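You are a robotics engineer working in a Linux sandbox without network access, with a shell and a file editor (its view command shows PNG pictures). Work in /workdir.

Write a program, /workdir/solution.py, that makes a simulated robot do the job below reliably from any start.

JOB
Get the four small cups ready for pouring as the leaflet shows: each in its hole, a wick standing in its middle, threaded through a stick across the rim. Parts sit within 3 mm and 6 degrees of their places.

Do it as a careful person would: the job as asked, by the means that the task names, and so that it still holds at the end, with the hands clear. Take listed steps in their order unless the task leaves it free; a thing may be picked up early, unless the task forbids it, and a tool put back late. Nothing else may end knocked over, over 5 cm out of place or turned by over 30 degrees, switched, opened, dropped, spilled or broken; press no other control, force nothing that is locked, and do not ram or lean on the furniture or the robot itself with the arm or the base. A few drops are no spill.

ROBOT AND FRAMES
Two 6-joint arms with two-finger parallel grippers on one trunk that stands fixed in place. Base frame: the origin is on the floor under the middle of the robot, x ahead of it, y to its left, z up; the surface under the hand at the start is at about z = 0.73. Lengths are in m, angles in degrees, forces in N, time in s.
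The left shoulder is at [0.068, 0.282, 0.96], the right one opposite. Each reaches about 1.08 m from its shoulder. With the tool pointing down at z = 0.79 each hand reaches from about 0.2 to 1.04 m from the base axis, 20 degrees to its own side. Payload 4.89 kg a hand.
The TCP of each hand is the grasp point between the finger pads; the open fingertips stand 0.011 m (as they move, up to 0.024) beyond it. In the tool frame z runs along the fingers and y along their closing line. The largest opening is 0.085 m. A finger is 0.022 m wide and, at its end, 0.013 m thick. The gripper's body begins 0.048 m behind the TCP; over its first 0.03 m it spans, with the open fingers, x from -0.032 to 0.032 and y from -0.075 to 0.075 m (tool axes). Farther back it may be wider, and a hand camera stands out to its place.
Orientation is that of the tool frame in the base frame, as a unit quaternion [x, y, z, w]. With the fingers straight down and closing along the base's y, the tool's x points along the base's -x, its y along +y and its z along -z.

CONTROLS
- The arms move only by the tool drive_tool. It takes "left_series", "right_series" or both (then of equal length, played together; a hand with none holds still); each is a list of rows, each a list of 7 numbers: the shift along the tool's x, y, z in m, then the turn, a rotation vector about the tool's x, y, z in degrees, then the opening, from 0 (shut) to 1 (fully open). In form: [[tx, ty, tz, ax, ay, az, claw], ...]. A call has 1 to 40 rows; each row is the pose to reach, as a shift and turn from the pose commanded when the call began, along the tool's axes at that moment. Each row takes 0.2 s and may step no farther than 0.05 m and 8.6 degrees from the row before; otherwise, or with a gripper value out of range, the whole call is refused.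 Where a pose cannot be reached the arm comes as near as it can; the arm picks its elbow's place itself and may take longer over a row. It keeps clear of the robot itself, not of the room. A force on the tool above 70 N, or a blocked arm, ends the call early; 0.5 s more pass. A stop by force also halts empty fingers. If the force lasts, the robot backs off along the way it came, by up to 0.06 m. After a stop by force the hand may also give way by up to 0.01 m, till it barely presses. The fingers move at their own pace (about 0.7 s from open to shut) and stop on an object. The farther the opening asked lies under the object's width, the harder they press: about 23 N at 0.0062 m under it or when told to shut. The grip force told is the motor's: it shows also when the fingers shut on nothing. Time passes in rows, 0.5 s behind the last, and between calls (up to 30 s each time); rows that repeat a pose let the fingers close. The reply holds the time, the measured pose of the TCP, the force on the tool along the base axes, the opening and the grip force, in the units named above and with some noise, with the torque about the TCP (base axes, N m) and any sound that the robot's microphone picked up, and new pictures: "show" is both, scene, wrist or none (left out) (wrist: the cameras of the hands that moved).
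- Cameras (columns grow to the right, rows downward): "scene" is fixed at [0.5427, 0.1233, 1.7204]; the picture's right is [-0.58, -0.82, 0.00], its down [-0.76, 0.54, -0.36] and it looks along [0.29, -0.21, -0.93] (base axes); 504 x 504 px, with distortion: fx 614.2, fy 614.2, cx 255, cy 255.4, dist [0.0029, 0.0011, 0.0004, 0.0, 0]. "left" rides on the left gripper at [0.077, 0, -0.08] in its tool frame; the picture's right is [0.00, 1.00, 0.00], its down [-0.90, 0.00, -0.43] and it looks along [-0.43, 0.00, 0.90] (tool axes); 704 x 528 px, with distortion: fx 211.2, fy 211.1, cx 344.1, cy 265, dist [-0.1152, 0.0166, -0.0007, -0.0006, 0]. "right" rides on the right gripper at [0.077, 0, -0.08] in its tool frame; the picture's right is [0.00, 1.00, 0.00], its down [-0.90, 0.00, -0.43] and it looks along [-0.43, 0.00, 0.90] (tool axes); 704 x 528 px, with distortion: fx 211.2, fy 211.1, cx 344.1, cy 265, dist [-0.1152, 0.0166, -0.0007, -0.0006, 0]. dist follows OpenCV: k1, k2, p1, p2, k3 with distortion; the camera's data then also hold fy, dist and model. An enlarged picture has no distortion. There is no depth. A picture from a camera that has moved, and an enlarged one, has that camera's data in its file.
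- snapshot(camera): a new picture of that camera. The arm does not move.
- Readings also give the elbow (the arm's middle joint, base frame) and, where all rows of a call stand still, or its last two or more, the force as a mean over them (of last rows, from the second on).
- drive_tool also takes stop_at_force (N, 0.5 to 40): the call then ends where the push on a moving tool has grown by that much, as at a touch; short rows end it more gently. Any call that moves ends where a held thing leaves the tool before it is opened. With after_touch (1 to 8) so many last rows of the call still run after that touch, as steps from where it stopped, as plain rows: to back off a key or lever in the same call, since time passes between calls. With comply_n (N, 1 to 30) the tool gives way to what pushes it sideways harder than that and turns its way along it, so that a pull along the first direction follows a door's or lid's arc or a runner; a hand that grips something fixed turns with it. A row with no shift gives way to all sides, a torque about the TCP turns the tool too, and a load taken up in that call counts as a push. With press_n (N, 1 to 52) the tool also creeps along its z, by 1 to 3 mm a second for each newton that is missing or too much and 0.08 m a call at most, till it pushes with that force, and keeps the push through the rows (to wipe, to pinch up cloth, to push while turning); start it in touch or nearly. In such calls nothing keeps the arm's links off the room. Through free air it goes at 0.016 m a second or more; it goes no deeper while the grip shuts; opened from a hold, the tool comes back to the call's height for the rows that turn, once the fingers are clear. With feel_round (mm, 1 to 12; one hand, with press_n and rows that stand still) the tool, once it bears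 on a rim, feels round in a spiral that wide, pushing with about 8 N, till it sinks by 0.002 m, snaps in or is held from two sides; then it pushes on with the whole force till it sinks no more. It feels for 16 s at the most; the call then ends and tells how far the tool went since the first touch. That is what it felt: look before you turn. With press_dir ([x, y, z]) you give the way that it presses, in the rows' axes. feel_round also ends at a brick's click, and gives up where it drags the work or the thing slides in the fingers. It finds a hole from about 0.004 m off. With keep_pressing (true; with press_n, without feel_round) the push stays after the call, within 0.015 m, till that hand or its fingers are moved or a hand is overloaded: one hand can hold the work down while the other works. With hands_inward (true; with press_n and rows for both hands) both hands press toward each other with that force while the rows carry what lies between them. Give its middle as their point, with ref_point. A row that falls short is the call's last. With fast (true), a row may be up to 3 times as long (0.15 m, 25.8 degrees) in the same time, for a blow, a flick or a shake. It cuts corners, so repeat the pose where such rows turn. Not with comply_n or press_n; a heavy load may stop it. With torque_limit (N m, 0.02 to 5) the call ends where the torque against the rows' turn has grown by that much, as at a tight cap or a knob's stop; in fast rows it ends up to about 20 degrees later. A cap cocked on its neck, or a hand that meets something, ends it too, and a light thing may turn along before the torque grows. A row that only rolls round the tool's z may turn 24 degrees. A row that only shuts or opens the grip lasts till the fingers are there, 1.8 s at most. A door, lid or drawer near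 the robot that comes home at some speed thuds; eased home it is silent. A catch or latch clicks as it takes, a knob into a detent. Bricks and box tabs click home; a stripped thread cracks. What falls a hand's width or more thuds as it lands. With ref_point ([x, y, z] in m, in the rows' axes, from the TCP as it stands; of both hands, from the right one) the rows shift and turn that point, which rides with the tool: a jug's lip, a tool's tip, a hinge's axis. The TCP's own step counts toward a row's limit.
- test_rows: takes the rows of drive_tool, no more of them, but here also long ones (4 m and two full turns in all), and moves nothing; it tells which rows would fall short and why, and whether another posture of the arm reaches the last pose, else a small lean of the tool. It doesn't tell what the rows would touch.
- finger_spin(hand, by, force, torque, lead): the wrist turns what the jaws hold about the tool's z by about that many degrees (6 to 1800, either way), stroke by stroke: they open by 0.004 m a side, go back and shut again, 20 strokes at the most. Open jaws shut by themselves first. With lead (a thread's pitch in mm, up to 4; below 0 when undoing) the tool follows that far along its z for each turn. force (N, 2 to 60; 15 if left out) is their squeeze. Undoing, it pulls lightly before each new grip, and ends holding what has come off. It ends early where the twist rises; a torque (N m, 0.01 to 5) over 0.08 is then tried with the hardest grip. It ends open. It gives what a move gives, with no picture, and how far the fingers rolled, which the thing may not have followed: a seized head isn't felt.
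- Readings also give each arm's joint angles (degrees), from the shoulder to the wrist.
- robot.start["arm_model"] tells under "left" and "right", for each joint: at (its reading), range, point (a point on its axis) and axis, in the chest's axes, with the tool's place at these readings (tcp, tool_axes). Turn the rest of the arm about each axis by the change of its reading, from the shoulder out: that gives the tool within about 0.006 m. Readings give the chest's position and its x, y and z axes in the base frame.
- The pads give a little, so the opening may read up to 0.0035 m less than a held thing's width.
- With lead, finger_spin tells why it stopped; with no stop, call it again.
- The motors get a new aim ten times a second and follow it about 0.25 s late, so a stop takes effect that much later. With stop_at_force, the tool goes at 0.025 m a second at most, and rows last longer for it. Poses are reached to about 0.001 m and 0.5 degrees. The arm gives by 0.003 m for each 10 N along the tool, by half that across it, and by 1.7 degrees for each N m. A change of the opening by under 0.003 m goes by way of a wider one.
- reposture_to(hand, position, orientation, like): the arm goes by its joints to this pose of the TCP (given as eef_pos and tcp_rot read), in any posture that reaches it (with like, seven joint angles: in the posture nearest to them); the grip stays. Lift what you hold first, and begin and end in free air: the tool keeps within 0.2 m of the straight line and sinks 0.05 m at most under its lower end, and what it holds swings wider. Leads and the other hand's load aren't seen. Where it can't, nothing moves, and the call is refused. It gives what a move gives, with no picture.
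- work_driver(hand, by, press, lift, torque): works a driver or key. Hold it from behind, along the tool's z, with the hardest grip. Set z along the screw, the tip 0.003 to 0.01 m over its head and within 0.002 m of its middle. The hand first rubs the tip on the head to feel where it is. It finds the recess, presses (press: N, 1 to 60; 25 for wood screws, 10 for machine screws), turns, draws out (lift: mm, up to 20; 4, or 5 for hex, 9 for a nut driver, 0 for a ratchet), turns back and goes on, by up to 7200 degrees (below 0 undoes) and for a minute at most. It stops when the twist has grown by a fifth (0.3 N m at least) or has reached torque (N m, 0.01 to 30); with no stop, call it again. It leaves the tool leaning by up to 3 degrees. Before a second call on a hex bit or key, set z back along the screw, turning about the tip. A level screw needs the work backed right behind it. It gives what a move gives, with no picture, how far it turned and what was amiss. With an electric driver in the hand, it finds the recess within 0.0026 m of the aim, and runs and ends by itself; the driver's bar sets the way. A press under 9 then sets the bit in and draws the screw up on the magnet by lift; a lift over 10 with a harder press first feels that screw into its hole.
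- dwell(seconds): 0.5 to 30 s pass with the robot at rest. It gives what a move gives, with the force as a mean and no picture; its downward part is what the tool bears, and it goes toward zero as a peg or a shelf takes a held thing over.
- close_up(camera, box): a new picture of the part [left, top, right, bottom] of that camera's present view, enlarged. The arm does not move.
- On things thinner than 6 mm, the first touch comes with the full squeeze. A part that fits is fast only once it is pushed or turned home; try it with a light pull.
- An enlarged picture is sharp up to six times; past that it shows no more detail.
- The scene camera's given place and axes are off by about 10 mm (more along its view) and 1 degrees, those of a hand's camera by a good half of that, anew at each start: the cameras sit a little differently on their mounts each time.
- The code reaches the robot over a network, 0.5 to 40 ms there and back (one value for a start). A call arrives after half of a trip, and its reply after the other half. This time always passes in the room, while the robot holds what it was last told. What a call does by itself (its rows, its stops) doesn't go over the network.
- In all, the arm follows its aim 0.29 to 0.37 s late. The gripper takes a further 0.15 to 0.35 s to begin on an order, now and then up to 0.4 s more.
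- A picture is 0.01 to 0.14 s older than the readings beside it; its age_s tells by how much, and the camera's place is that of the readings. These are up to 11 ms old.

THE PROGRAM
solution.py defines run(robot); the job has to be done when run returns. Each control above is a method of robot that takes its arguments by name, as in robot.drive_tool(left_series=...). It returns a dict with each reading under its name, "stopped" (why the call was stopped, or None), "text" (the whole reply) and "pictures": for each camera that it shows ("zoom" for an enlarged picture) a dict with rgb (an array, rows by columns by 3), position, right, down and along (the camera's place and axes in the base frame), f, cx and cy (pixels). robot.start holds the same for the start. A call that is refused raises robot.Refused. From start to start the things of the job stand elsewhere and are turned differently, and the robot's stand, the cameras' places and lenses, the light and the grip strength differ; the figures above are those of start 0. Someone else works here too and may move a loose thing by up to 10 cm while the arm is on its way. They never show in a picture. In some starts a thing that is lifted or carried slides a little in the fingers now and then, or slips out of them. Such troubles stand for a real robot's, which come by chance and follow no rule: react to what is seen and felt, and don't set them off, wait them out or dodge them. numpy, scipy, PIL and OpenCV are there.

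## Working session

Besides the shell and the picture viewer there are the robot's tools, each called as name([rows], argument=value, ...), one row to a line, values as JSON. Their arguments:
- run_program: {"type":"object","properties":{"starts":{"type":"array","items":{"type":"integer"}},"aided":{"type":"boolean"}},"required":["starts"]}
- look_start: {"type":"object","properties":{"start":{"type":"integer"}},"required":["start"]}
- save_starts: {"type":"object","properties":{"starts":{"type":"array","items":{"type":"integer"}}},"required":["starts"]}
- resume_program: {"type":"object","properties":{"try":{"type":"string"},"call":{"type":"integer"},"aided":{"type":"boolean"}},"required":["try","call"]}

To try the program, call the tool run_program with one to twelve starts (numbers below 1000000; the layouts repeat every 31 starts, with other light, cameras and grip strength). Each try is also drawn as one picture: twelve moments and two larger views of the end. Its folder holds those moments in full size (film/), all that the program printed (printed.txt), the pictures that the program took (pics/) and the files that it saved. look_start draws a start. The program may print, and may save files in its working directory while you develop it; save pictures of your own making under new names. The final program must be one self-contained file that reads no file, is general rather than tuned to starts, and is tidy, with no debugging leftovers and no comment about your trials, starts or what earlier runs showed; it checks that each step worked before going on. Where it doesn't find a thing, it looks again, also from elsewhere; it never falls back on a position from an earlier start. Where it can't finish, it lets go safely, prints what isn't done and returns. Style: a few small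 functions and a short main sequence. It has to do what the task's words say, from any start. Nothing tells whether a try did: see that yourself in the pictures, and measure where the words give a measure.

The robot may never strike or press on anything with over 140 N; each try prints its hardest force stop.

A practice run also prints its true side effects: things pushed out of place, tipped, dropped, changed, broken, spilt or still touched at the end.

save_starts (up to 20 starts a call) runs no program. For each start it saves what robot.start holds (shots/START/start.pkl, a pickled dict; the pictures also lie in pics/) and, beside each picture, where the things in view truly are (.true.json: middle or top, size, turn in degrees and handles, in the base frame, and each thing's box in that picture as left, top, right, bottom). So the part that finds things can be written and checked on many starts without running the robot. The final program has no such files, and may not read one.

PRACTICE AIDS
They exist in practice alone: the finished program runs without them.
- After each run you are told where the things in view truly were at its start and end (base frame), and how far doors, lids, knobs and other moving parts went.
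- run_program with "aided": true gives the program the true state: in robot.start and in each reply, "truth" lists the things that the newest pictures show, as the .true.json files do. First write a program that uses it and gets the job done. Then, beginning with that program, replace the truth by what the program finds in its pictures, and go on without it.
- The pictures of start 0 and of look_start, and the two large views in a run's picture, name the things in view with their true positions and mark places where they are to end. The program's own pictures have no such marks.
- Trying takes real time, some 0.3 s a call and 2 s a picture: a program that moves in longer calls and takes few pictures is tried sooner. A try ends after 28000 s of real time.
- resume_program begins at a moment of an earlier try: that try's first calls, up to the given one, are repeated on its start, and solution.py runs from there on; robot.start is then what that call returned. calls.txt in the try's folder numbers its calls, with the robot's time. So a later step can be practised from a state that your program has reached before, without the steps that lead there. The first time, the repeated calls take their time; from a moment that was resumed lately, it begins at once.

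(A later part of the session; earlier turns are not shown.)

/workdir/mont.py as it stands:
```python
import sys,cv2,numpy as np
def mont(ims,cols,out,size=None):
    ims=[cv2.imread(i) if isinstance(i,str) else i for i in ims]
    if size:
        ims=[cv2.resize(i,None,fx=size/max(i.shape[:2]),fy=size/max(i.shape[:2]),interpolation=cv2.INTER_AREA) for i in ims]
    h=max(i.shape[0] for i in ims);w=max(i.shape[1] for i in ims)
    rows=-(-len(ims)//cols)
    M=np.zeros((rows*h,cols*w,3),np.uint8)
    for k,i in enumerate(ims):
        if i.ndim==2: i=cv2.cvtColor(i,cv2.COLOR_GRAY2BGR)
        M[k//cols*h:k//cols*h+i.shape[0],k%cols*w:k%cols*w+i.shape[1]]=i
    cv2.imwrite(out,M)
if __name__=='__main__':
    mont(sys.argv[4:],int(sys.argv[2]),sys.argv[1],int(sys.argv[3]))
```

run_program(starts=[22,6], aided=true)

```text
start 22: the program ran to its end; ended at 171 s after 72 calls; force stops 0; side effects: none; picture: runs/010_start22/film.png
truly, at the start (base frame, m): small paper cup middle [0.845, -0.046, 0.77], turned 0.0 degrees; long wick middle [0.72, 0.245, 0.784], turned 0.0 degrees; drilled craft stick middle [0.672, -0.24, 0.739], turned 162.0 degrees; small paper cup middle [0.845, 0.12, 0.77], turned 40.0 degrees; long wick middle [0.763, 0.197, 0.784], turned 0.0 degrees; drilled craft stick middle [0.913, -0.34, 0.737], turned -22.0 degrees; small paper cup middle [0.845, -0.129, 0.77], turned 80.0 degrees; long wick middle [0.806, 0.245, 0.784], turned 0.0 degrees; drilled craft stick middle [0.789, -0.351, 0.737], turned 78.0 degrees; small paper cup middle [0.845, 0.037, 0.77], turned 120.0 degrees; long wick middle [0.849, 0.197, 0.784], turned 0.0 degrees; drilled craft stick middle [0.927, -0.177, 0.732], turned -95.0 degrees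; polka dot cup holder middle [0.737, -0.005, 0.753], turned -90.0 degrees
truly, at the end (base frame, m): small paper cup middle [0.845, -0.046, 0.77], turned 0.0 degrees; long wick middle [0.72, 0.245, 0.784], turned 0.0 degrees; drilled craft stick middle [0.672, -0.24, 0.739], turned 162.0 degrees; small paper cup middle [0.845, 0.12, 0.77], turned 40.0 degrees; long wick middle [0.763, 0.197, 0.784], turned 0.0 degrees; drilled craft stick middle [0.913, -0.34, 0.737], turned -22.0 degrees; small paper cup middle [0.845, -0.129, 0.77], turned 80.0 degrees; long wick middle [0.806, 0.245, 0.784], turned 0.0 degrees; drilled craft stick middle [0.789, -0.351, 0.737], turned 78.0 degrees; small paper cup middle [0.845, 0.037, 0.77], turned 120.0 degrees; long wick middle [0.849, 0.197, 0.784], turned 0.0 degrees; drilled craft stick middle [0.927, -0.177, 0.732], turned -95.0 degrees; polka dot cup holder middle [0.737, -0.005, 0.753], turned -90.0 degrees; cup board middle [0.785, -0.02, 0.74], turned -90.0 degrees; cup leaflet middle [1.07, 0.003, 0.863], turned -86.0 degrees
0 A [ 1.8  0.9  0.1] [ 1.1  0.5  0.1] [-0.8 -0.1 -0.6] [ 0.2 -0.3  0.4] [ 0.1 -0.1  0.4] [ 0.23 -0.04  0.03]
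0 B [-0.0 -0.2  0.5] [ 0.5 -0.1 -0.6] [-0.3  0.3  0.5] [-0.0  0.5  1.0] [-0.4  0.1  0.0] [ 0.23 -0.04  0.03]
1 A [-0.2  0.7 -0.8] [-0.7 -0.3  0.5] [ 0.2  0.5  0.0] [ 1.0 -0.1 -0.7] [ 1.0 -0.4 -0.4] [-0.04 -0.2   0.11]
1 B [-0.1 -0.8  1.4] [-0.3 -0.6 -0.4] [-0.2  0.6  0.4] [-0.2  0.7  0.5] [-0.1 -0.2  0.5] [-0.02 -0.21 -0.  ]
2 A [-0.6  0.7 -1.7] [-0.4  0.2 -0.2] [ 0.6  0.2 -0.9] [-0.4  0.3  0.6] [-0.2 -0.9  0.5] [ 0.14 -0.04  0.13]
2 B [-0.4 -0.5 -0.8] [ 0.3  0.6 -0.1] [ 0.3  0.1  0.2] [-1.0 -0.4 -0.4] [-0.8 -0.4 -0.1] [ 0.14 -0.04  0.13]
3 A [-0.2  1.3  0.5] [-0.9 -0.8  1.2] [ 1.1  0.6 -0.4] [ 0.1  0.2 -1.0] [ 0.2 -0.2 -1.0] [ 0.   -0.    0.07]
3 B [ 0.5  1.1  0.6] [-0.4 -0.1  1.1] [ 0.3  0.3 -0.7] [ 0.2 -0.6 -0.1] [-0.5 -0.5  0.1] [ 0.   -0.    0.07]
4 A [ 0.1 -0.3 -0.4] [ 0.0 -0.2  0.5] [-0.0  0.3 -1.1] [-0.1  0.2  1.7] [-0.2  0.1  0.9] [ 0.11 -0.    0.2 ]
4 B [ 0.3 -0.6  0.7] [ 0.2 -1.2  0.4] [-0.2  1.4 -0.3] [ 0.3 -0.5 -0.2] [-0.1  0.5  0.0] [ 0.11 -0.    0.2 ]
5 A [-0.8  2.6 -1.1] [ 0.2 -0.2  0.4] [ 0.5  0.3 -0.4] [-0.9 -0.8 -0.2] [-0.7 -0.8  0.1] [ 0.16 -0.14  0.08]
5 B [ 0.2 -0.4 -0.8] [ 0.4  0.2 -0.0] [-0.8 -0.3  0.7] [ 0.3 -0.0 -0.4] [ 0.1  0.1 -0.1] [ 0.16 -0.14  0.08]

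start 6: the program ran to its end; ended at 162 s after 72 calls; force stops 0; side effects: none; picture: runs/010_start6/film.png
truly, at the start (base frame, m): small paper cup middle [0.845, -0.146, 0.77], turned 0.0 degrees; long wick middle [0.72, 0.145, 0.784], turned 0.0 degrees; drilled craft stick middle [0.713, -0.36, 0.752], turned -90.0 degrees; small paper cup middle [0.845, 0.02, 0.77], turned 40.0 degrees; long wick middle [0.763, 0.097, 0.784], turned 0.0 degrees; drilled craft stick middle [0.95, -0.36, 0.732], turned -130.0 degrees; small paper cup middle [0.888, -0.242, 0.77], turned -17.0 degrees; long wick middle [0.806, 0.145, 0.784], turned 0.0 degrees; drilled craft stick middle [0.685, -0.347, 0.74], turned 81.0 degrees; small paper cup middle [0.886, -0.069, 0.77], turned 10.0 degrees; long wick middle [0.849, 0.097, 0.784], turned 0.0 degrees; drilled craft stick middle [0.859, -0.438, 0.739], turned 66.0 degrees; polka dot cup holder middle [0.737, -0.105, 0.753], turned -90.0 degrees; cup board middle [0.785, -0.12, 0.74], turned -90.0 degrees
truly, at the end (base frame, m): small paper cup middle [0.845, -0.146, 0.77], turned 0.0 degrees; long wick middle [0.72, 0.145, 0.784], turned 0.0 degrees; drilled craft stick middle [0.713, -0.36, 0.752], turned -90.0 degrees; small paper cup middle [0.845, 0.02, 0.77], turned 40.0 degrees; long wick middle [0.763, 0.097, 0.784], turned 0.0 degrees; drilled craft stick middle [0.95, -0.36, 0.732], turned -130.0 degrees; small paper cup middle [0.888, -0.242, 0.77], turned -17.0 degrees; long wick middle [0.806, 0.145, 0.784], turned 0.0 degrees; drilled craft stick middle [0.685, -0.347, 0.74], turned 81.0 degrees; small paper cup middle [0.886, -0.069, 0.77], turned 10.0 degrees; long wick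 middle [0.849, 0.097, 0.784], turned 0.0 degrees; drilled craft stick middle [0.859, -0.438, 0.739], turned 66.0 degrees; polka dot cup holder middle [0.737, -0.105, 0.753], turned -90.0 degrees; cup board middle [0.785, -0.12, 0.74], turned -90.0 degrees; cup leaflet middle [1.066, -0.084, 0.863], turned -92.0 degrees
0 A [-0.0 -0.6  0.0] [ 0.2 -0.4 -0.3] [ 0.2 -0.1 -0.1] [ 0.1 -0.2  0.2] [ 0.2  0.2  0.7] [ 0.08 -0.14 -0.04]
0 B [ 1.1  0.1 -0.7] [ 0.3 -0.1  0.5] [-0.1 -0.2  0.1] [ 0.1  0.0 -1.0] [ 0.8  0.6 -0.6] [ 0.08 -0.14 -0.04]
1 A [-0.1 -0.8 -0.2] [-0.4 -0.3  0.3] [ 0.7 -0.3 -0.2] [-0.4 -0.0 -0.1] [-0.2 -0.5 -0.2] [-0.22 -0.13  0.21]
1 B [-0.4 -0.3 -0.3] [ 0.2 -1.0  0.2] [-0.3  0.2  0.2] [-0.3  0.2 -0.7] [-0.0  0.2 -0.5] [-0.22 -0.13  0.21]
2 A [-0.1 -0.2  0.7] [ 0.5 -0.1  0.2] [-0.9  0.5  0.5] [ 0.6 -0.1 -0.3] [-0.3 -0.2 -0.6] [-0.03  0.03  0.15]
2 B [-0.1  0.1 -0.1] [ 0.1  0.3  0.2] [-0.4 -0.4  0.1] [ 0.5  0.2 -0.0] [ 0.5  0.1  0.2] [-0.03  0.03  0.15]
3 A [ 0.0 -0.4  0.0] [ 0.0 -0.4  0.1] [-0.1 -0.1 -0.5] [ 0.1 -0.1  0.2] [ 0.2 -0.1  0.9] [-0.17 -0.09  0.18]
3 B [-0.3 -0.5  0.4] [-0.4 -0.3  0.2] [ 0.6  0.3  0.4] [-0.3 -0.3 -0.8] [ 0.0 -0.5 -1.0] [-0.17 -0.09  0.18]
4 A [ 0.5 -0.5  0.4] [ 0.3 -0.7 -0.0] [-0.0  0.5  0.1] [-0.1  0.1 -0.0] [-0.1  0.1  0.1] [-0.2  -0.21 -0.19]
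4 B [ 0.1 -0.6 -0.2] [ 0.1 -1.0  0.4] [ 0.6  1.0  0.1] [-0.9 -0.6 -0.6] [-0.9 -0.6 -0.1] [-0.2  -0.21 -0.19]
5 A [-0.7 -0.7 -0.3] [ 0.6 -0.1  0.4] [-0.4 -1.0 -0.2] [-0.1  0.5  0.4] [-0.4  0.6 -0.3] [-0.1  -0.08 -0.06]
5 B [-0.4 -0.9 -0.4] [ 0.2 -1.0  0.4] [-0.5 -0.1 -0.8] [ 0.1  0.8  0.7] [-0.0  0.9  0.8] [-0.1  -0.08 -0.06]
```

```bash
cd /workdir && ls && cat build.sh && wc -l src/*.py dev.py dv.py && cat src/10_base.py src/20_view.py
```

```text
base.py
build.sh
dev.py
dev_collect.py
dims.py
dv.py
exp1.py
explore.py
lg.py
mont.py
pics
runs
shots
solution.py
src
start0
stop1.py
t1.py
t2.py
t3.py
t4.py
t5.py
t6.py
t7.py
t8.py
t9.py
t_b.py
t_cal.py
t_cal2.py
tab.py
v
#!/bin/bash
cd /workdir
if [ "$1" = final ]; then cat src/*.py > solution.py; else cat src/*.py dev.py $1 > solution.py; fi
python3 -c "import solution" && wc -l solution.py
  259 src/10_base.py
  206 src/20_view.py
  255 src/30_things.py
   91 src/40_find.py
  196 src/50_bench.py
   98 src/60_plan.py
  173 src/70_do.py
   86 dev.py
   47 dv.py
 1411 total
"""Get four paper cups ready for pouring: cups into the holder, a wick into each, a stick over each wick.

Lengths are in metres, angles in degrees, and a pose is a 4 x 4 matrix in the base frame.
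"""
import copy
import functools
import itertools
from collections import namedtuple

import cv2
import numpy as np
from scipy.spatial.transform import Rotation

UP = np.array([0.0, 0.0, 1.0])


class Setback(Exception):
    """A step did not work out."""


# ---------------------------------------------------------------- geometry

def shift(x=0.0, y=0.0, z=0.0):
    pose = np.eye(4)
    pose[:3, 3] = x, y, z
    return pose


def turn(x=0.0, y=0.0, z=0.0):
    """The pose that turns by a rotation vector."""
    pose = np.eye(4)
    pose[:3, :3] = cv2.Rodrigues(np.radians([x, y, z]))[0]
    return pose


def rotation_vector(pose):
    return Rotation.from_matrix(pose[:3, :3]).as_rotvec(degrees=True)


def inverse(pose):
    return np.linalg.inv(pose)


def apply(pose, points):
    return points @ pose[:3, :3].T + pose[:3, 3]


def placed(pose, position):
    """The same orientation at another position."""
    return shift(*(position - pose[:3, 3])) @ pose


def nudged(pose, change):
    """A pose shifted by change[:3] and turned about its origin by change[3:] radians, in base axes."""
    return placed(turn(*np.degrees(change[3:])) @ pose, pose[:3, 3] + change[:3])


def unit(vectors):
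    return vectors / (np.linalg.norm(vectors, axis=-1, keepdims=True) + 1e-12)


def angle_between(a, b):
    return np.degrees(np.arccos(np.clip(unit(a) @ unit(b), -1, 1)))


def heading(vector):
    return np.degrees(np.arctan2(vector[1], vector[0]))


def wrapped(angle, period=360):
    return (angle + period / 2) % period - period / 2


def apart(a, b):
    """The level distance between two poses."""
    return np.linalg.norm(a[:2, 3] - b[:2, 3])


def ring(radius, z=0.0, count=48):
    """Points on a level circle about the z axis, and the outward direction at each."""
    angles = (np.arange(count) + 0.5) * 2 * np.pi / count
    outward = np.c_[np.cos(angles), np.sin(angles), np.zeros(count)]
    return radius * outward + z * UP, outward


def block(half_x, half_y, low, high):
    """The corners of a box about the z axis."""
    return np.array(list(itertools.product((-half_x, half_x), (-half_y, half_y), (low, high))))


# ---------------------------------------------------------------- the arms

FULL_OPENING = 0.085
POINTING_DOWN = turn(y=180)
CAMERA_MOUNT = shift(0.077, 0, -0.08) @ turn(z=90) @ turn(x=-25.5)
SHOULDERS = {"left": np.array([0.06, 0.42, 0.96]), "right": np.array([0.06, -0.42, 0.96])}
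TOOL_LENGTH, WRIST_OFFSET, WRIST_LINK, LONGEST_STRETCH, DEEPEST_DIP = 0.242, 0.134, 0.1, 0.806, 0.05


def tool_frame(yaw=0.0, pitch=0.0):
    """Fingers down with the camera behind them, facing along yaw and swung forward by pitch."""
    return turn(z=yaw) @ POINTING_DOWN @ turn(y=-pitch)


def yaw_and_lean(pose):
    """Split a tool's orientation into its yaw and the lean that follows, as a rotation vector."""
    axis = -pose[:3, 2]
    lean = unit(np.cross(UP, axis)) * angle_between(UP, axis)
    return heading(-(turn(*-lean) @ pose)[:3, 0]), lean


def straight_way(start, goal, step):
    """Tool poses along a straight line; the yaw never passes round behind the wrist."""
    (yaw0, lean0), (yaw1, lean1) = yaw_and_lean(start), yaw_and_lean(goal)
    travel, swing = goal[:3, 3] - start[:3, 3], np.hypot(yaw1 - yaw0, np.linalg.norm(lean1 - lean0))
    count = int(max(np.linalg.norm(travel) / step, swing / 7.5)) + 1
    return [placed(turn(*(lean0 + t * (lean1 - lean0))) @ tool_frame(yaw0 + t * (yaw1 - yaw0)),
                   start[:3, 3] + t * travel) for t in np.arange(1, count + 1) / count]


def way_out(tool):
    """The most upward direction in which open fingers slide off what lies between them."""
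    return unit(UP - tool[2, 1] * tool[:3, 1])


def fingertip(width):
    """How far the fingertips stand beyond the TCP at an opening."""
    return np.sqrt(0.0575 ** 2 - (width / 2 - 0.0057) ** 2) - 0.033


def finger_parts(width):
    """The fingers and their links as wedges of eight corners each, in the tool frame."""
    gap, tip = width / 2, fingertip(width)
    slices = [(tip, 0.011, gap, gap + 0.008), (tip - 0.004, 0.011, gap, gap + 0.008),
              (tip - 0.007, 0.011, gap, gap + 0.014), (tip - 0.036, 0.011, gap, gap + 0.016),
              (tip - 0.041, 0.02, gap, gap + 0.033), (-0.05, 0.02, 0.0, 0.075)]
    return [np.array([[x, side * y, z] for z, half, inner, outer in pair
                      for x in (-half, half) for y in (inner, outer)])
            for side in (-1, 1) for pair in zip(slices, slices[1:])]


def skin(corners, spacing):
    """Points all over the faces of a wedge or box of eight corners."""
    points = corners.reshape(2, 2, 2, 3)
    for axis in range(3):
        count = int(np.linalg.norm(np.diff(points, axis=axis), axis=-1).max() / spacing) + 2
        points = np.linspace(points.take(0, axis), points.take(1, axis), count, axis=axis)
    on_face = np.ones(points.shape[:3], bool)
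    on_face[1:-1, 1:-1, 1:-1] = False
    return points[on_face]


GRIPPER_BODY = np.r_[skin(block(0.036, 0.078, -0.08, -0.047), 0.02), skin(block(0.045, 0.045, -0.17, -0.08), 0.045),
                     skin(block(0.04, 0.03, -0.12, -0.062) + [0.068, 0, 0], 0.02),
                     skin(block(0.06, 0.06, -0.3, -0.17), 0.065)]


@functools.cache
def gripper_points(width):
    fingers = [skin(part, 0.0058 if part[:, 2].min() > -0.03 else 0.02) for part in finger_parts(width)]
    return np.unique(np.concatenate([*fingers, GRIPPER_BODY]).round(5), axis=0)


class Hand:
    """One arm with its gripper and its camera."""

    def __init__(self, robot, side):
        self.robot, self.side = robot, side
        self.reply = robot.start
        self.lens = robot.start["pictures"][side]
        self.asked_width = min(self.width, FULL_OPENING)
        self.mount_error, self.calibrated = np.eye(4), False
        self.place_errors = []
        self.load, self.load_in_tool, self.grip = None, None, None

    @property
    def width(self):
        return self.reply[self.side + "_width"]

    @property
    def pinches(self):
        """Whether something keeps the fingers from closing."""
        return (self.width > self.asked_width + 0.0012
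                or self.asked_width > 0 and self.reply[self.side + "_gripper_force"] > 0.6)

    @property
    def pose(self):
        rotation = Rotation.from_quat(self.reply[self.side + "_tcp_rot"]).as_rotvec(degrees=True)
        return shift(*self.reply[self.side + "_eef_pos"]) @ turn(*rotation)

    @property
    def outline(self):
        """Points on the gripper and on what it holds, in the tool frame."""
        points = gripper_points(round(self.asked_width, 3))
        return points if self.load is None else np.r_[points, apply(self.load_in_tool, self.load.hull)]

    def facing(self, position):
        """The yaw in which the arm points at a position."""
        return heading(position - SHOULDERS[self.side])

    def reaches(self, pose):
        wrist = pose[:3, 3] - TOOL_LENGTH * pose[:3, 2] - SHOULDERS[self.side]
        aside = np.arcsin(min(1.0, WRIST_OFFSET / np.hypot(*wrist[:2]))) * np.sign(SHOULDERS[self.side][1])
        swing = np.arctan2(wrist[1], wrist[0]) + aside
        ahead, across = np.array([np.cos(swing), np.sin(swing), 0]), np.array([-np.sin(swing), np.cos(swing), 0])
        link = unit(np.cross(pose[:3, 2], across))
        forearm_end = wrist - WRIST_LINK * link
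        return (0.3 < np.hypot(forearm_end @ ahead, forearm_end[2]) < LONGEST_STRETCH and forearm_end[2] > -DEEPEST_DIP
                and angle_between(link, -pose[:3, 0]) < 150 and abs(yaw_and_lean(pose)[0]) < 165)

    def drive(self, poses, width=None, **options):
        """Play tool poses as rows, and tell whether they were stopped early."""
        if width is not None:
            self.asked_width = width
        back, claw = inverse(self.pose), float(np.clip(self.asked_width / FULL_OPENING, 0, 1))
        rows = [[*(back @ pose)[:3, 3].tolist(), *rotation_vector(back @ pose).tolist(), claw] for pose in poses]
        self.reply = self.robot.drive_tool(**{self.side + "_series": rows}, **options)
        return bool(self.reply["stopped"])

    def move(self, *goals, width=None):
        """Go through the goals in turn and come to rest at the last."""
        way = [pose for start, goal in zip((self.pose, *goals), goals) for pose in straight_way(start, goal, 0.045)]
        for first in range(0, len(way), 38):
            rows = way[first:first + 38]
            if self.drive(rows + rows[-1:] * 2, width):
                raise Setback(f"the {self.side} hand was stopped: {self.reply['stopped']}")

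    def settle(self, goal, tolerance):
        """Correct the level position, which the joints' friction leaves a little off."""
        for _ in range(5):
            if apart(self.pose, goal) < tolerance:
                break
            self.move(goal)

    def feel_towards(self, goal, step=0.004):
        """Go slowly to a goal, and tell whether a touch ended the way."""
        way = straight_way(self.pose, goal, step)
        parts = [way[first:first + 38] for first in range(0, len(way), 38)]
        return any(self.drive(rows + rows[-1:] * 2, stop_at_force=2.0) for rows in parts)

    def set_width(self, width):
        self.drive([self.pose] * 3, width)

    def photograph(self, points):
        """An enlarged picture from the hand's camera that takes in the points."""
        seen = apply(inverse(self.pose @ CAMERA_MOUNT @ self.mount_error), points)
        seen[:, 2] = np.maximum(seen[:, 2], 0.02)
        lens, size = self.lens, np.array(self.lens["rgb"].shape[1::-1])
        matrix = np.array([[lens["f"], 0, lens["cx"]], [0, lens.get("fy", lens["f"]), lens["cy"]], [0, 0, 1]])
        pixels = cv2.projectPoints(seen, np.zeros(3), np.zeros(3), matrix, lens.get("dist"))[0][:, 0]
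        middle = np.clip((pixels.min(0) + pixels.max(0)) / 2, size / 8, size * 7 / 8)
        half = np.maximum(np.ptp(pixels, axis=0) / 2, size / 12)
        box = np.r_[np.maximum(middle - half, 0), np.minimum(middle + half, size)]
        picture = self.robot.close_up(camera=self.side, box=[int(v) for v in box])["pictures"]["zoom"]
        axes = Rotation.from_matrix(np.c_[picture["right"], picture["down"], picture["along"]])
        camera = shift(*picture["position"]) @ turn(*axes.as_rotvec(degrees=True))
        self.place_errors.append((camera @ inverse(CAMERA_MOUNT) - self.pose)[:3, 3])
        camera = shift(*-np.median(self.place_errors, axis=0)) @ camera
        return View(picture, self, camera @ inverse(CAMERA_MOUNT))


# ---------------------------------------------------------------- pictures

class View:
    """An undistorted picture from a hand's camera, with the tool's pose at that moment."""

    def __init__(self, picture, hand, tool):
        self.hand, self.tool = hand, tool
        self.focal, self.centre = picture["f"], np.array([picture["cx"], picture["cy"]])
        rgb = picture["rgb"].astype(np.float32)
        self.image = cv2.GaussianBlur(rgb / np.float32(np.percentile(rgb, 70) + 1), (0, 0), 0.7)
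        self.clear = np.zeros(rgb.shape[:2], np.uint8)
        self.clear[3:-3, 3:-3] = 1
        for part in finger_parts(hand.width):
            self.hide(apply(tool, part), 0.001 if hand.calibrated else 0.008)

    @property
    def camera(self):
        return self.tool @ CAMERA_MOUNT @ self.hand.mount_error

    @property
    def eye(self):
        return self.camera[:3, 3]

    def pixels(self, points):
        seen = apply(inverse(self.camera), points)
        return seen[..., :2] / np.maximum(seen[..., 2:], 0.01) * self.focal + self.centre

    def pixel_size(self, points):
        return apply(inverse(self.camera), points)[..., 2] / self.focal

    def outline(self, points):
        return cv2.convexHull(np.clip(self.pixels(points), -5000, 5000).round().astype(np.int32))

    def hide(self, corners, margin, window=None):
        """Leave the part of the picture that a convex body covers out of account, but for a window in it."""
        grown = (corners[:, None] + block(margin, margin, -margin, margin)).reshape(-1, 3)
        keep = cv2.fillConvexPoly(np.ones_like(self.clear), self.outline(grown), 0)
        if window is not None:
            cv2.fillConvexPoly(keep, self.outline(window), 1)
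        self.clear = self.clear & keep

    def sees(self, points):
        column, row = np.moveaxis(self.pixels(points).round().astype(int), -1, 0)
        rows, columns = self.clear.shape
        return self.clear[np.clip(row, 0, rows - 1), np.clip(column, 0, columns - 1)] > 0

    def colours(self, pixels):
        """The colours at a two-dimensional array of pixels."""
        found = cv2.remap(self.image, pixels.astype(np.float32), None, cv2.INTER_LINEAR,
                          borderMode=cv2.BORDER_REPLICATE)
        return found.reshape(*pixels.shape[:2], -1)

    def onto_level(self, points, z):
        """Where the lines of sight through points meet a level plane."""
        sight = points - self.eye
        return self.eye + sight * (z - self.eye[2]) / sight[..., 2:]

    def with_image(self, image):
        other = copy.copy(self)
        other.image = image
        return other


def saturated(contrast):
    return contrast ** 2 / (contrast ** 2 + 0.06 ** 2)


def find_edges(view, thing, pose, reach):
    """Look across each edge of a thing for the picture's edge, about as far as reach.

    A thing's tint asks for edges whose inside holds more of that colour mix; without one, any edge will do.
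    Gives the points, their normals, the offsets found, the edges' strengths and the pixel size.
    """
    points, normals = thing.edges(apply(inverse(pose), view.eye))
    points, normals = apply(pose, points), normals @ pose[:3, :3].T
    seen = view.sees(points)
    points, normals = points[seen], normals[seen]
    if not len(points):
        return points, normals, np.zeros(0), np.zeros(0), np.zeros(0)
    pixel = view.pixel_size(points)
    steps, reach = np.linspace(-3, 3, 37), np.maximum(reach, pixel)
    middle = view.pixels(points)[:, None]
    across = (view.pixels(points + 1e-4 * normals)[:, None] - middle) / 1e-4
    line = middle + across * (reach[:, None] * steps)[..., None]
    span = across * np.maximum(1.1 * pixel, reach / 8)[:, None, None]
    inner, outer = view.colours(line - span), view.colours(line + span)
    if thing.tint is None:
        contrast = np.linalg.norm(inner - outer, axis=2) / np.sqrt(3)
    else:
        contrast = np.maximum((inner - outer) @ np.array(thing.tint), 0)
    contrast = contrast / (0.3 + 0.7 * inner.mean(axis=(1, 2)))[:, None]
    before, here, after = contrast[:, :-2], contrast[:, 1:-1], contrast[:, 2:]
    strength = saturated(here) * (here >= before) * (here >= after)
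    best = np.arange(len(points)), np.argmax(strength * np.exp(-steps[1:-1] ** 2 / 2), axis=1)
    between = (before - after)[best] / np.minimum(2 * (before + after - 2 * here)[best], -1e-6)
    offsets = (steps[1:-1][best[1]] + np.clip(between, -0.5, 0.5) / 6) * reach
    return points, normals, offsets, strength[best], pixel


def robust_step(rows, offsets, strengths, pixel, reach, prior, slack):
    """The change that explains the offsets best, heeding no stray ones; slack ties it to a prior."""
    change = np.zeros(rows.shape[1])
    scale, hold = np.maximum(reach / 2, pixel / 2), 1 / np.square(slack)
    for _ in range(4):
        weights = strengths / (1 + ((offsets - rows @ change) / scale) ** 2) / (2 * np.maximum(reach / 2, pixel)) ** 2
        change = np.linalg.solve(rows.T * weights @ rows + np.diag(hold), rows.T * weights @ offsets + hold * prior)
    return change


def motion_rows(points, normals, pivot):
    """How a small shift and a small turn about a pivot move edges along their normals."""
    return np.c_[normals, np.cross(points - pivot, normals)]


FREE = (0.02, 0.02, 0.02, 0.3, 0.3, 0.3)
LEVEL = (0.02, 0.02, 1e-6, 1e-6, 1e-6, 0.3)
STANDING = (0.01, 0.01, 0.002, 0.1, 0.1, 0.01)
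UPRIGHT = (0.01, 0.01, 1e-4, 0.002, 0.002, 0.01)


def fit(thing, pose, views, reach, finest=0.0003, slack=FREE):
    """Draw a pose onto the edges in the views, looking ever less far for them."""
    total = np.zeros(6)
    for distance in np.geomspace(reach, finest, 4 + int(2 * np.log2(reach / finest))):
        found = [find_edges(view, thing, pose, distance) for view in views]
        points, normals, offsets, strengths, pixel = map(np.concatenate, zip(*found))
        change = robust_step(motion_rows(points, normals, pose[:3, 3]), offsets, strengths, pixel,
                             distance, -total, slack)
        pose, total = nudged(pose, change), total + change
    return pose


def support(thing, pose, views):
    """The share of a thing's edges in view that the pictures bear out."""
    found = [find_edges(view, thing, pose, 0.0005) for view in views]
    _, _, offsets, strengths, pixel = map(np.concatenate, zip(*found))
    return np.sum(strengths * np.exp(-(offsets / np.maximum(0.0006, pixel)) ** 2)) / max(len(offsets), 40)


class Area:
    """A level grid of cells about a centre; rows run along x and columns along y."""

    def __init__(self, centre, half, step):
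        self.centre, self.half, self.step = np.array(centre), half, step
        self.corner = self.centre - [*half, 0]
        self.shape = [int(2 * length / step) + 1 for length in half]

    def raised(self, rise, step=0.002):
        return Area(self.centre + rise * UP, self.half, step)

    def resample(self, view, image, rise=0.0):
        """An image of a view as seen from straight above, with zeros where the view shows nothing."""
        lens = np.array([[view.focal, 0, view.centre[0]], [0, view.focal, view.centre[1]], [0, 0, 1]])
        cells = np.c_[[0, self.step, 0, 0], [self.step, 0, 0, 0], [*self.corner + rise * UP, 1]]
        return cv2.warpPerspective(image, lens @ inverse(view.camera)[:3] @ cells, self.shape[::-1],
                                   flags=cv2.INTER_LINEAR | cv2.WARP_INVERSE_MAP)

    def peaks(self, scores, count, spacing):
        """The cells and positions of the highest scores, no two nearer than spacing."""
        scores, found, gap = scores.copy(), [], int(spacing / self.step)
        for _ in range(count):
            row, column = np.unravel_index(np.argmax(scores), scores.shape)
            found.append(((row, column), self.corner + self.step * np.array([row, column, 0])))
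            scores[max(row - gap, 0):row + gap + 1, max(column - gap, 0):column + gap + 1] = -np.inf
        return found


def match_outline(view, thing, area, yaws, count):
    """The likeliest level poses of a thing, from sliding its outline over the view as seen from above."""
    plan = cv2.GaussianBlur(area.resample(view, view.image @ np.float32(thing.tint)), (0, 0), 1.2)
    slopes = np.stack(np.gradient(plan)) * cv2.erode(area.resample(view, view.clear), np.ones((9, 9)))
    slopes /= np.linalg.norm(slopes, axis=0) + 0.012
    maps = []
    for yaw in yaws:
        pose = shift(*area.centre) @ turn(z=yaw)
        points, normals = thing.edges(apply(inverse(pose), view.eye))
        on_plan = view.onto_level(apply(pose, points), area.centre[2])
        inward = unit(view.onto_level(apply(pose, points - 1e-4 * normals), area.centre[2]) - on_plan)
        cells = np.round((on_plan - area.centre)[:, :2] / area.step).astype(int)
        size = np.abs(cells).max(axis=0)
        kernels = np.zeros((2, *(2 * size + 1)), np.float32)
        for axis in (0, 1):
            np.add.at(kernels[axis], tuple((cells + size).T), inward[:, axis] / len(cells))
        maps.append(sum(cv2.filter2D(slopes[axis], -1, kernels[axis], borderType=cv2.BORDER_CONSTANT)
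                        for axis in (0, 1)))
    best = np.argmax(maps, axis=0)
    return [shift(*position) @ turn(z=yaws[best[cell]])
            for cell, position in area.peaks(np.max(maps, axis=0), count, 0.02)]


def calibrate(hand, holder, views, doubt=0.008):
    """Find how the hand's camera really sits on its mount, from views of the holder's holes."""
    pose, total = holder.pose, np.zeros(12)
    slack = (0.02, 0.02, 0.02, 1e-6, 1e-6, 0.1, 0.01, 0.01, 0.01, 0.02, 0.02, 0.02)
    for reach in np.geomspace(doubt, 0.0003, 14):
        found = []
        for view in views:
            points, normals, *rest = find_edges(view, holder, pose, reach)
            of_camera = motion_rows(points, normals, view.eye) @ np.kron(np.eye(2), view.camera[:3, :3])
            found.append((np.c_[motion_rows(points, normals, pose[:3, 3]), -of_camera], *rest))
        change = robust_step(*map(np.concatenate, zip(*found)), reach, -total, slack)
        pose, total = nudged(pose, change[:6]), total + change
        hand.mount_error = hand.mount_error @ nudged(np.eye(4), change[6:])
    return pose
```

```bash
cd /workdir && cat src/30_things.py src/40_find.py
```

```text
# ---------------------------------------------------------------- the things

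def rim_edges(points, outward, eye):
    """Level edges, with their normals across the line of sight."""
    normals = unit(np.cross(points - eye, np.cross(UP, outward)))
    return points, normals * np.sign(eye[2] - points[:, 2:])


def tube_edges(points, tangents, radius, eye):
    """Both flanks of a round tube."""
    normals = unit(np.cross(points - eye, tangents))
    return np.r_[points + radius * normals, points - radius * normals], np.r_[normals, -normals]


def rounded_outline(half_x, half_y, radius, z, spacing):
    """Points along a level rectangle with round corners, and the outward direction at each."""
    corners, outward = ring(radius, z, 4 * max(int(radius / spacing * 1.6), 1))
    parts = [(corners + np.sign(outward) * [half_x - radius, half_y - radius, 0], outward)]
    for (x, y), length, out in (((1, 0), half_y, half_x), ((0, 1), half_x, half_y)):
        along = np.arange(radius - length + spacing / 2, length - radius, spacing)[:, None]
        for normal in np.array([[x, y, 0.0], [-x, -y, 0.0]]):
            parts.append((along * [y, x, 0] + out * normal + z * UP, np.ones_like(along) * normal))
    return joined(*parts)


def joined(*parts):
    return tuple(map(np.concatenate, zip(*parts)))


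def chosen(part, keep):
    return part[0][keep], part[1][keep]


def faces(part, eye):
    """Which points of an outline have their outer side towards the eye."""
    return np.sum((eye - part[0]) * part[1], axis=1) > 0


def outside(excess):
    """The signed distance to a solid, given how far points exceed each of its half sizes."""
    return np.linalg.norm(np.maximum(excess, 0), axis=-1) + np.minimum(excess.max(axis=-1), 0)


def box_distance(points, half_x, half_y, low, high):
    return outside(np.abs(points - UP * (low + high) / 2) - [half_x, half_y, (high - low) / 2])


def cone_distance(points, low_radius, high_radius, height):
    radius = np.interp(points[:, 2], [0, height], [low_radius, high_radius])
    return outside(np.c_[np.hypot(*points[:, :2].T) - radius, np.abs(points[:, 2] - height / 2) - height / 2])


Grip = namedtuple("Grip", "tool opening squeeze cost")
ALL_ROUND = [turn(z=angle) for angle in range(0, 360, 15)]


def both_ways(*angles):
    return sorted({sign * angle for angle in angles for sign in (1, -1)}, key=abs)


def pivot(height, angle):
    """A turn about the closing line of fingers that hold a thing at a height."""
    return shift(z=height) @ turn(y=angle) @ shift(z=-height)


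class Thing:
    """A rigid thing. In its own frame it has edges(eye), distance(points) and points on its hull.

    A loose thing also has grips, the spins that leave it looking the same, the attitudes in which it rests,
    the jolts by which it may have shifted, and the heights over its place (stops) at which it is looked at,
    at which it is aimed for the last time, and down to which it is lowered.
    """
    tint, slack, held_slack = None, FREE, (0.01, 0.01, 0.01, 0.1, 0.1, 0.1)
    doubtful, plain = 0.4, 0.62

    def __init__(self, pose=None):
        self.pose = pose

    @property
    def position(self):
        return self.pose[:3, 3]

    @property
    def body(self):
        return apply(self.pose, self.hull)

    def clearance(self, points):
        return self.distance((points - self.position) @ self.pose[:3, :3])


class Holder(Thing):
    """The origin is the middle of its top; the row of holes runs along y."""
    tint = (1.0, -0.8, 0.0)
    half, height, hole_radius, hole_depth = (0.043, 0.168), 0.028, 0.0271, 0.0199
    holes = [shift(y=0.083 * k) for k in (1.5, 0.5, -0.5, -1.5)]
    hull = block(*half, -height, 0)

    def edges(self, eye):
        border = rounded_outline(*self.half, 0.012, 0, 0.006)
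        points, outward = ring(self.hole_radius)
        holes = [(apply(hole, points), -outward) for hole in self.holes]
        return rim_edges(*joined(chosen(border, ~faces(border, eye)), *holes), eye)

    def distance(self, points):
        return box_distance(points, *self.half, -self.height, 0)


class Board(Thing):
    """The origin is the middle of its top; it carries two rails."""
    tint = (-1.0, 0.0, 1.0)
    half, height = (0.105, 0.305), 0.009
    rails = [shift(0, -0.213), shift(0, -0.267)]
    rail_size = (0.088, 0.003, 0, 0.012)

    def edges(self, eye):
        return rim_edges(*rounded_outline(self.half[0] - 0.001, self.half[1] - 0.001, 0.012, 0, 0.008), eye)

    def distance(self, points):
        return np.min([box_distance(points, *self.half, -self.height, 0)]
                      + [box_distance(points - rail[:3, 3], *self.rail_size) for rail in self.rails], axis=0)


class Leaflet(Thing):
    """The origin is the middle of its lower edge; it leans back towards x."""
    tint = (-0.3, 0.0, 1.0)
    half_width, length, lean = 0.21, 0.32, turn(y=35)

    def edges(self, eye):
        along, upward = np.linspace(-self.half_width, self.half_width, 50), np.linspace(0, 0.09, 15)
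        points = np.r_[np.outer(along, [0, 1, 0]), np.outer(upward, UP) + [0, self.half_width, 0],
                       np.outer(upward, UP) - [0, self.half_width, 0]]
        tangents = np.repeat([[0, -1, 0], [0, 0, -1], [0, 0, 1]], [50, 15, 15], axis=0)
        points = apply(self.lean, points)
        return points, unit(np.cross(points - eye, apply(self.lean, tangents)))

    def distance(self, points):
        points = apply(inverse(self.lean), points) - [0.06, 0, 0]
        return box_distance(points, 0.06, self.half_width, -0.06, self.length)


class Cup(Thing):
    """The origin is the middle of its foot; z points to the mouth."""
    height, foot_radius, wall_radius, rim_radius, bead, floor = 0.062, 0.0225, 0.0287, 0.0297, 0.0011, 0.005
    hull = np.r_[ring(foot_radius, 0, 16)[0], ring(rim_radius + bead, height, 16)[0]]
    spins, stops, firm_width, narrowing = ALL_ROUND, (0.03, 0.007, -0.002), 0.057, 1.0
    jolts = [pivot(0.062, angle) @ shift(z=slide) for angle in both_ways(0, 10, 22, 40) for slide in both_ways(0, 0.008)]
    attitudes = [np.eye(4)] + [turn(z=yaw) @ turn(y=84) for yaw in range(0, 360, 30)]
    grips = [Grip(shift(z=0.062) @ tool_frame(0, swing), 0.073, 0.052, abs(swing) / 30)
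             for swing in both_ways(0, 10, 20, 30)]
    grips += [Grip(shift(z=0.056) @ tool_frame(0, swing), 0.076, 0.051, abs(swing) / 30)
              for swing in both_ways(38, 45, 60, 75, 90, 105, 115)]
    grips += [Grip(shift(z=0.04) @ tool_frame(0, swing), 0.076, 0.049, 5) for swing in both_ways(90, 105, 120, 135)]

    def __init__(self, colour, pose=None):
        super().__init__(pose)
        self.colour, self.name = colour, colour + " cup"

    def outer_wall(self, eye):
        """The wall's two flanks, and which points of a ring lie on the side that is seen."""
        slope = (self.wall_radius - self.foot_radius) / self.height
        spread = np.arccos(np.clip((self.foot_radius + slope * eye[2]) / np.hypot(*eye[:2]), -1, 1))
        angles = np.repeat(np.arctan2(eye[1], eye[0]) + spread * np.array([-1, 1]), 14)
        outward, z = np.c_[np.cos(angles), np.sin(angles), 0 * angles], np.tile(np.linspace(0.002, 0.056, 14), 2)
        flanks = outward * (self.foot_radius + slope * z[:, None]) + np.outer(z, UP), unit(outward - slope * UP)
        return chosen(flanks, np.full(28, 0.3 < spread < 2.8)), ring(1)[1] @ unit(eye * [1, 1, 0]) > np.cos(spread)

    def through_mouth(self, points, eye):
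        """How far from the axis the lines of sight to points pass the mouth."""
        if eye[2] <= self.height:
            return np.full(len(points), np.inf)
        crossing = points + (eye - points) * (self.height - points[:, 2:]) / (eye[2] - points[:, 2:])
        return np.hypot(*crossing[:, :2].T)

    def edges(self, eye):
        flanks, front = self.outer_wall(eye)
        wall = joined(flanks, chosen(rim_edges(*ring(self.foot_radius), eye), front | (eye[2] < 0)))
        points, outward = ring(self.rim_radius, self.height - self.bead)
        rim = tube_edges(points, np.cross(UP, outward), self.bead, eye)
        points, normals = joined(chosen(wall, self.through_mouth(wall[0], eye) > self.rim_radius + 2 * self.bead),
                                 chosen(rim, np.tile(front | (eye[2] > self.height), 2)))
        return points * [1, self.narrowing, 1], normals

    def distance(self, points):
        return cone_distance(points, self.foot_radius, self.rim_radius + self.bead / 2, self.height)

    @property
    def mouth(self):
        return apply(self.pose, ring(self.rim_radius - self.bead, self.height)[0])


class CupPaint(Cup):
    """The coloured part of a cup alone."""
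    tint = (1.0,)

    def edges(self, eye):
        flanks, front = self.outer_wall(eye)
        foot = rim_edges(*ring(self.foot_radius), eye)
        lip = rim_edges(*ring(self.rim_radius, self.height - 2 * self.bead), eye)
        return joined(flanks, chosen((foot[0], foot[1] * -np.sign(foot[1][:, 2:])), front),
                      chosen((lip[0], lip[1] * np.sign(lip[1][:, 2:])), front))


class Wick(Thing):
    """The origin is the middle of its tab's underside; z runs along the stem."""
    name, slack, held_slack = "wick", STANDING, (0.001, 0.001, 0.001, 0.03, 0.03, 0.01)
    length, radius, tab_radius = 0.09, 0.00125, 0.0088
    hull = np.r_[ring(tab_radius, 0, 8)[0], ring(radius, length / 2, 4)[0], ring(radius, length, 4)[0]]
    spins, stops, attitudes = ALL_ROUND, (0.066, 0.008, -0.007), [np.eye(4)]
    jolts = [pivot(0.075, angle) for angle in both_ways(0, 3, 6, 10, 14, 19, 25)]
    grips = [Grip(shift(z=0.09) @ tool_frame(0, swing), 0.018, 0.0, abs(swing) / 30)
             for swing in both_ways(0, 10, 20, 28, 36)]

    def edges(self, eye):
        stem = tube_edges(np.outer(np.linspace(0.008, self.length - 0.002, 36), UP), UP, self.radius, eye)
        sight = unit(self.length * UP - eye)
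        onward = np.tile(unit(UP - sight[2] * sight), (4, 1))
        tip = (self.length - self.radius) * UP + self.radius * onward, onward
        return joined(stem, tip, rim_edges(*ring(self.tab_radius, 0.0005, 32), eye))

    def distance(self, points):
        return np.minimum(cone_distance(points, self.radius, self.radius, self.length),
                          cone_distance(points, self.tab_radius, self.tab_radius, 0.001))


def tip_grip(point, swing, opening, squeeze, cost):
    """A grip that brings the lowest part of the fingertips to a point."""
    tool = tool_frame(0, swing)
    lowest = np.array([0.011 * np.sign(swing), 0, fingertip(opening)])
    return Grip(placed(tool, point - apply(tool, lowest)), opening, squeeze, cost)


class Stick(Thing):
    """The origin is the middle of its hole; x runs along it and z is up."""
    name, tint, plain = "stick", (1.0, 0.0, 0.0), 0.8
    half, thickness, hole_radius = (0.0503, 0.009), 0.003, 0.0026
    hull = np.r_[rounded_outline(*half, half[1], -thickness / 2, 0.005)[0],
                 rounded_outline(*half, half[1], thickness / 2, 0.005)[0]]
    top = rounded_outline(*half, half[1], thickness / 2, 0.0025)
    spins, stops = [np.eye(4), turn(z=180)], (0.044, 0.038, 0.0)
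    jolts = [shift(x=slide) @ turn(y=angle)
             for angle in both_ways(0, 14) for slide in both_ways(0, 0.006, 0.012, 0.018, 0.025)]
    attitudes = [turn(z=yaw) for yaw in (0, 30, -30, 60, -60, 90)]
    grips = [tip_grip(np.array([along, 0, -depth]), swing, opening, 0.012,
                      abs(swing) / 20 + abs(along) / 0.025 + (0.004 - depth) * 100 + (0.028 - opening) * 60)
             for along in both_ways(0, 0.01, 0.02, 0.03, 0.038) for swing in both_ways(0, 8, 16, 24, 32)
             for depth in (0.004, 0.0015) for opening in (0.028, 0.023)]

    def edges(self, eye):
        points, outward = ring(self.hole_radius, self.thickness / 2, 20)
        return rim_edges(*joined(self.top, (points, -outward)), eye)

    def distance(self, points):
        return box_distance(points, *self.half, -self.thickness / 2, self.thickness / 2)


# ---------------------------------------------------------------- finding the things

CUP_HUES = {"orange": (29, 11, 0.64), "green": (84, 19, 0.42), "blue": (192, 22, 0.42), "yellow": (51, 11, 0.45)}


def best_fit(thing, starts, views, reach, enough=1.0, **options):
    """The best supported of the fits from several starts, as (support, pose)."""
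    best = 0.0, None
    for start in starts:
        pose = fit(thing, start, views, reach, **options)
        best = max(best, (support(thing, pose, views), pose), key=lambda pair: pair[0])
        if best[0] > enough:
            break
    return best


def distinct(kind, candidates, least):
    """Things at the well supported poses among (support, pose) pairs; no two fill the same room."""
    things = []
    for share, pose in sorted(candidates, key=lambda pair: -pair[0]):
        thing = kind(pose)
        if share > least and all(np.mean(other.clearance(thing.body) < 0.005) < 0.3 for other in things):
            things.append(thing)
    return things


def painted(view, colour):
    """The view with an image of how much each pixel looks like the paint of a cup."""
    middle, spread, least = CUP_HUES[colour]
    hue, saturation, value = cv2.split(cv2.cvtColor(view.image, cv2.COLOR_RGB2HSV))
    likeness = np.exp(-((hue - middle) / spread) ** 4) * np.clip((saturation - least) / 0.16 + 0.5, 0, 1)
    return view.with_image(cv2.GaussianBlur(likeness * (value > 0.15), (0, 0), 1.0))


def find_cup(colour, views, area):
    """The cup of a colour, standing or lying, or None."""
    paints, area = [painted(view, colour) for view in views], area.raised(Cup.height / 2)
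    plans = [cv2.GaussianBlur(area.resample(view, view.image), (0, 0), 0.012 / area.step) for view in paints]
    attitudes = Cup.attitudes + [turn(y=180)]
    for cell, position in area.peaks(sum(plans), 3, 0.04):
        telling = np.argsort([-plan[cell] for plan in plans])[:5]
        starts = [shift(*position) @ attitude @ shift(z=-Cup.height / 2) for attitude in attitudes]
        share, pose = best_fit(CupPaint(colour), starts, [paints[k] for k in telling], 0.012, 0.65, finest=0.001)
        if share > 0.35:
            return Cup(colour, fit(Cup(colour), pose, [views[k] for k in telling], 0.001))
    return None


def find_sticks(lookouts, views, area):
    """The sticks that lie on the table, the board or its rails."""
    stick, area, candidates = Stick(), area.raised(0.012), []
    for view in lookouts:
        for guess in match_outline(view, stick, area, np.arange(-90, 90, 5), 6):
            if any(share > 0.5 and np.linalg.norm(np.subtract(*view.pixels(np.array([pose, guess])[:, :3, 3])))
                   * view.pixel_size(guess[:3, 3]) < 0.008 for share, pose in candidates):
                continue
            starts = [placed(guess, view.onto_level(guess[:3, 3], area.centre[2] + rise) - UP * stick.thickness / 2)
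                      for rise in (0.0, -0.009, 0.011)]
            candidates.append(best_fit(stick, starts, views, 0.003, 0.65))
    return distinct(Stick, candidates, 0.55)


def upright_ridges(view, level):
    """An image of how much each pixel looks like part of a thin upright stem that stands on a level."""
    pixels = np.stack(np.meshgrid(*map(np.arange, view.clear.shape[::-1])), axis=-1)
    sights = np.dstack([(pixels - view.centre) / view.focal, np.ones(view.clear.shape)]) @ view.camera[:3, :3].T
    points = view.eye + sights * (level + Wick.length / 2 - view.eye[2]) / np.minimum(sights[..., 2:], -0.1)
    across = view.pixels(points + 2.2 * Wick.radius * unit(np.cross(sights, UP))) - pixels
    left, right = (view.image - view.colours(pixels + side * across) for side in (-1, 1))
    return np.float32(saturated(np.sqrt(np.maximum(np.mean(left * right, axis=2), 0))) * view.clear)


def find_wicks(views, area):
    """The wicks that stand on the table or the board."""
    wick, rises = Wick(), np.linspace(0.015, Wick.length - 0.003, 16)
    ridges = [upright_ridges(view, area.centre[2]) for view in views]
    shown = sum(np.sqrt(np.mean([area.resample(view, image, rise) for rise in rises], axis=0))
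                for view, image in zip(views, ridges))
    looks = sum(area.resample(view, np.float32(view.clear), wick.length / 2) for view in views)
    candidates = [best_fit(wick, [shift(*position + rise * UP) for rise in (Board.height, 0)], views, 0.001, 0.55,
                           slack=(0.01, 0.01, 0.001, 0.03, 0.03, 0.03))
                  for _, position in area.peaks(shown / (looks + 1), 12, 0.012)]
    return distinct(Wick, candidates, 0.45)


def find_level(thing, lookouts, views, area, reach, slack=LEVEL):
    """The best supported pose of a big thing that stands level in an area, as (support, pose)."""
    starts = [pose for view in lookouts for pose in match_outline(view, thing, area, np.arange(-45, 46, 2), 2)]
    return best_fit(thing, starts, views, reach, slack=slack)
```

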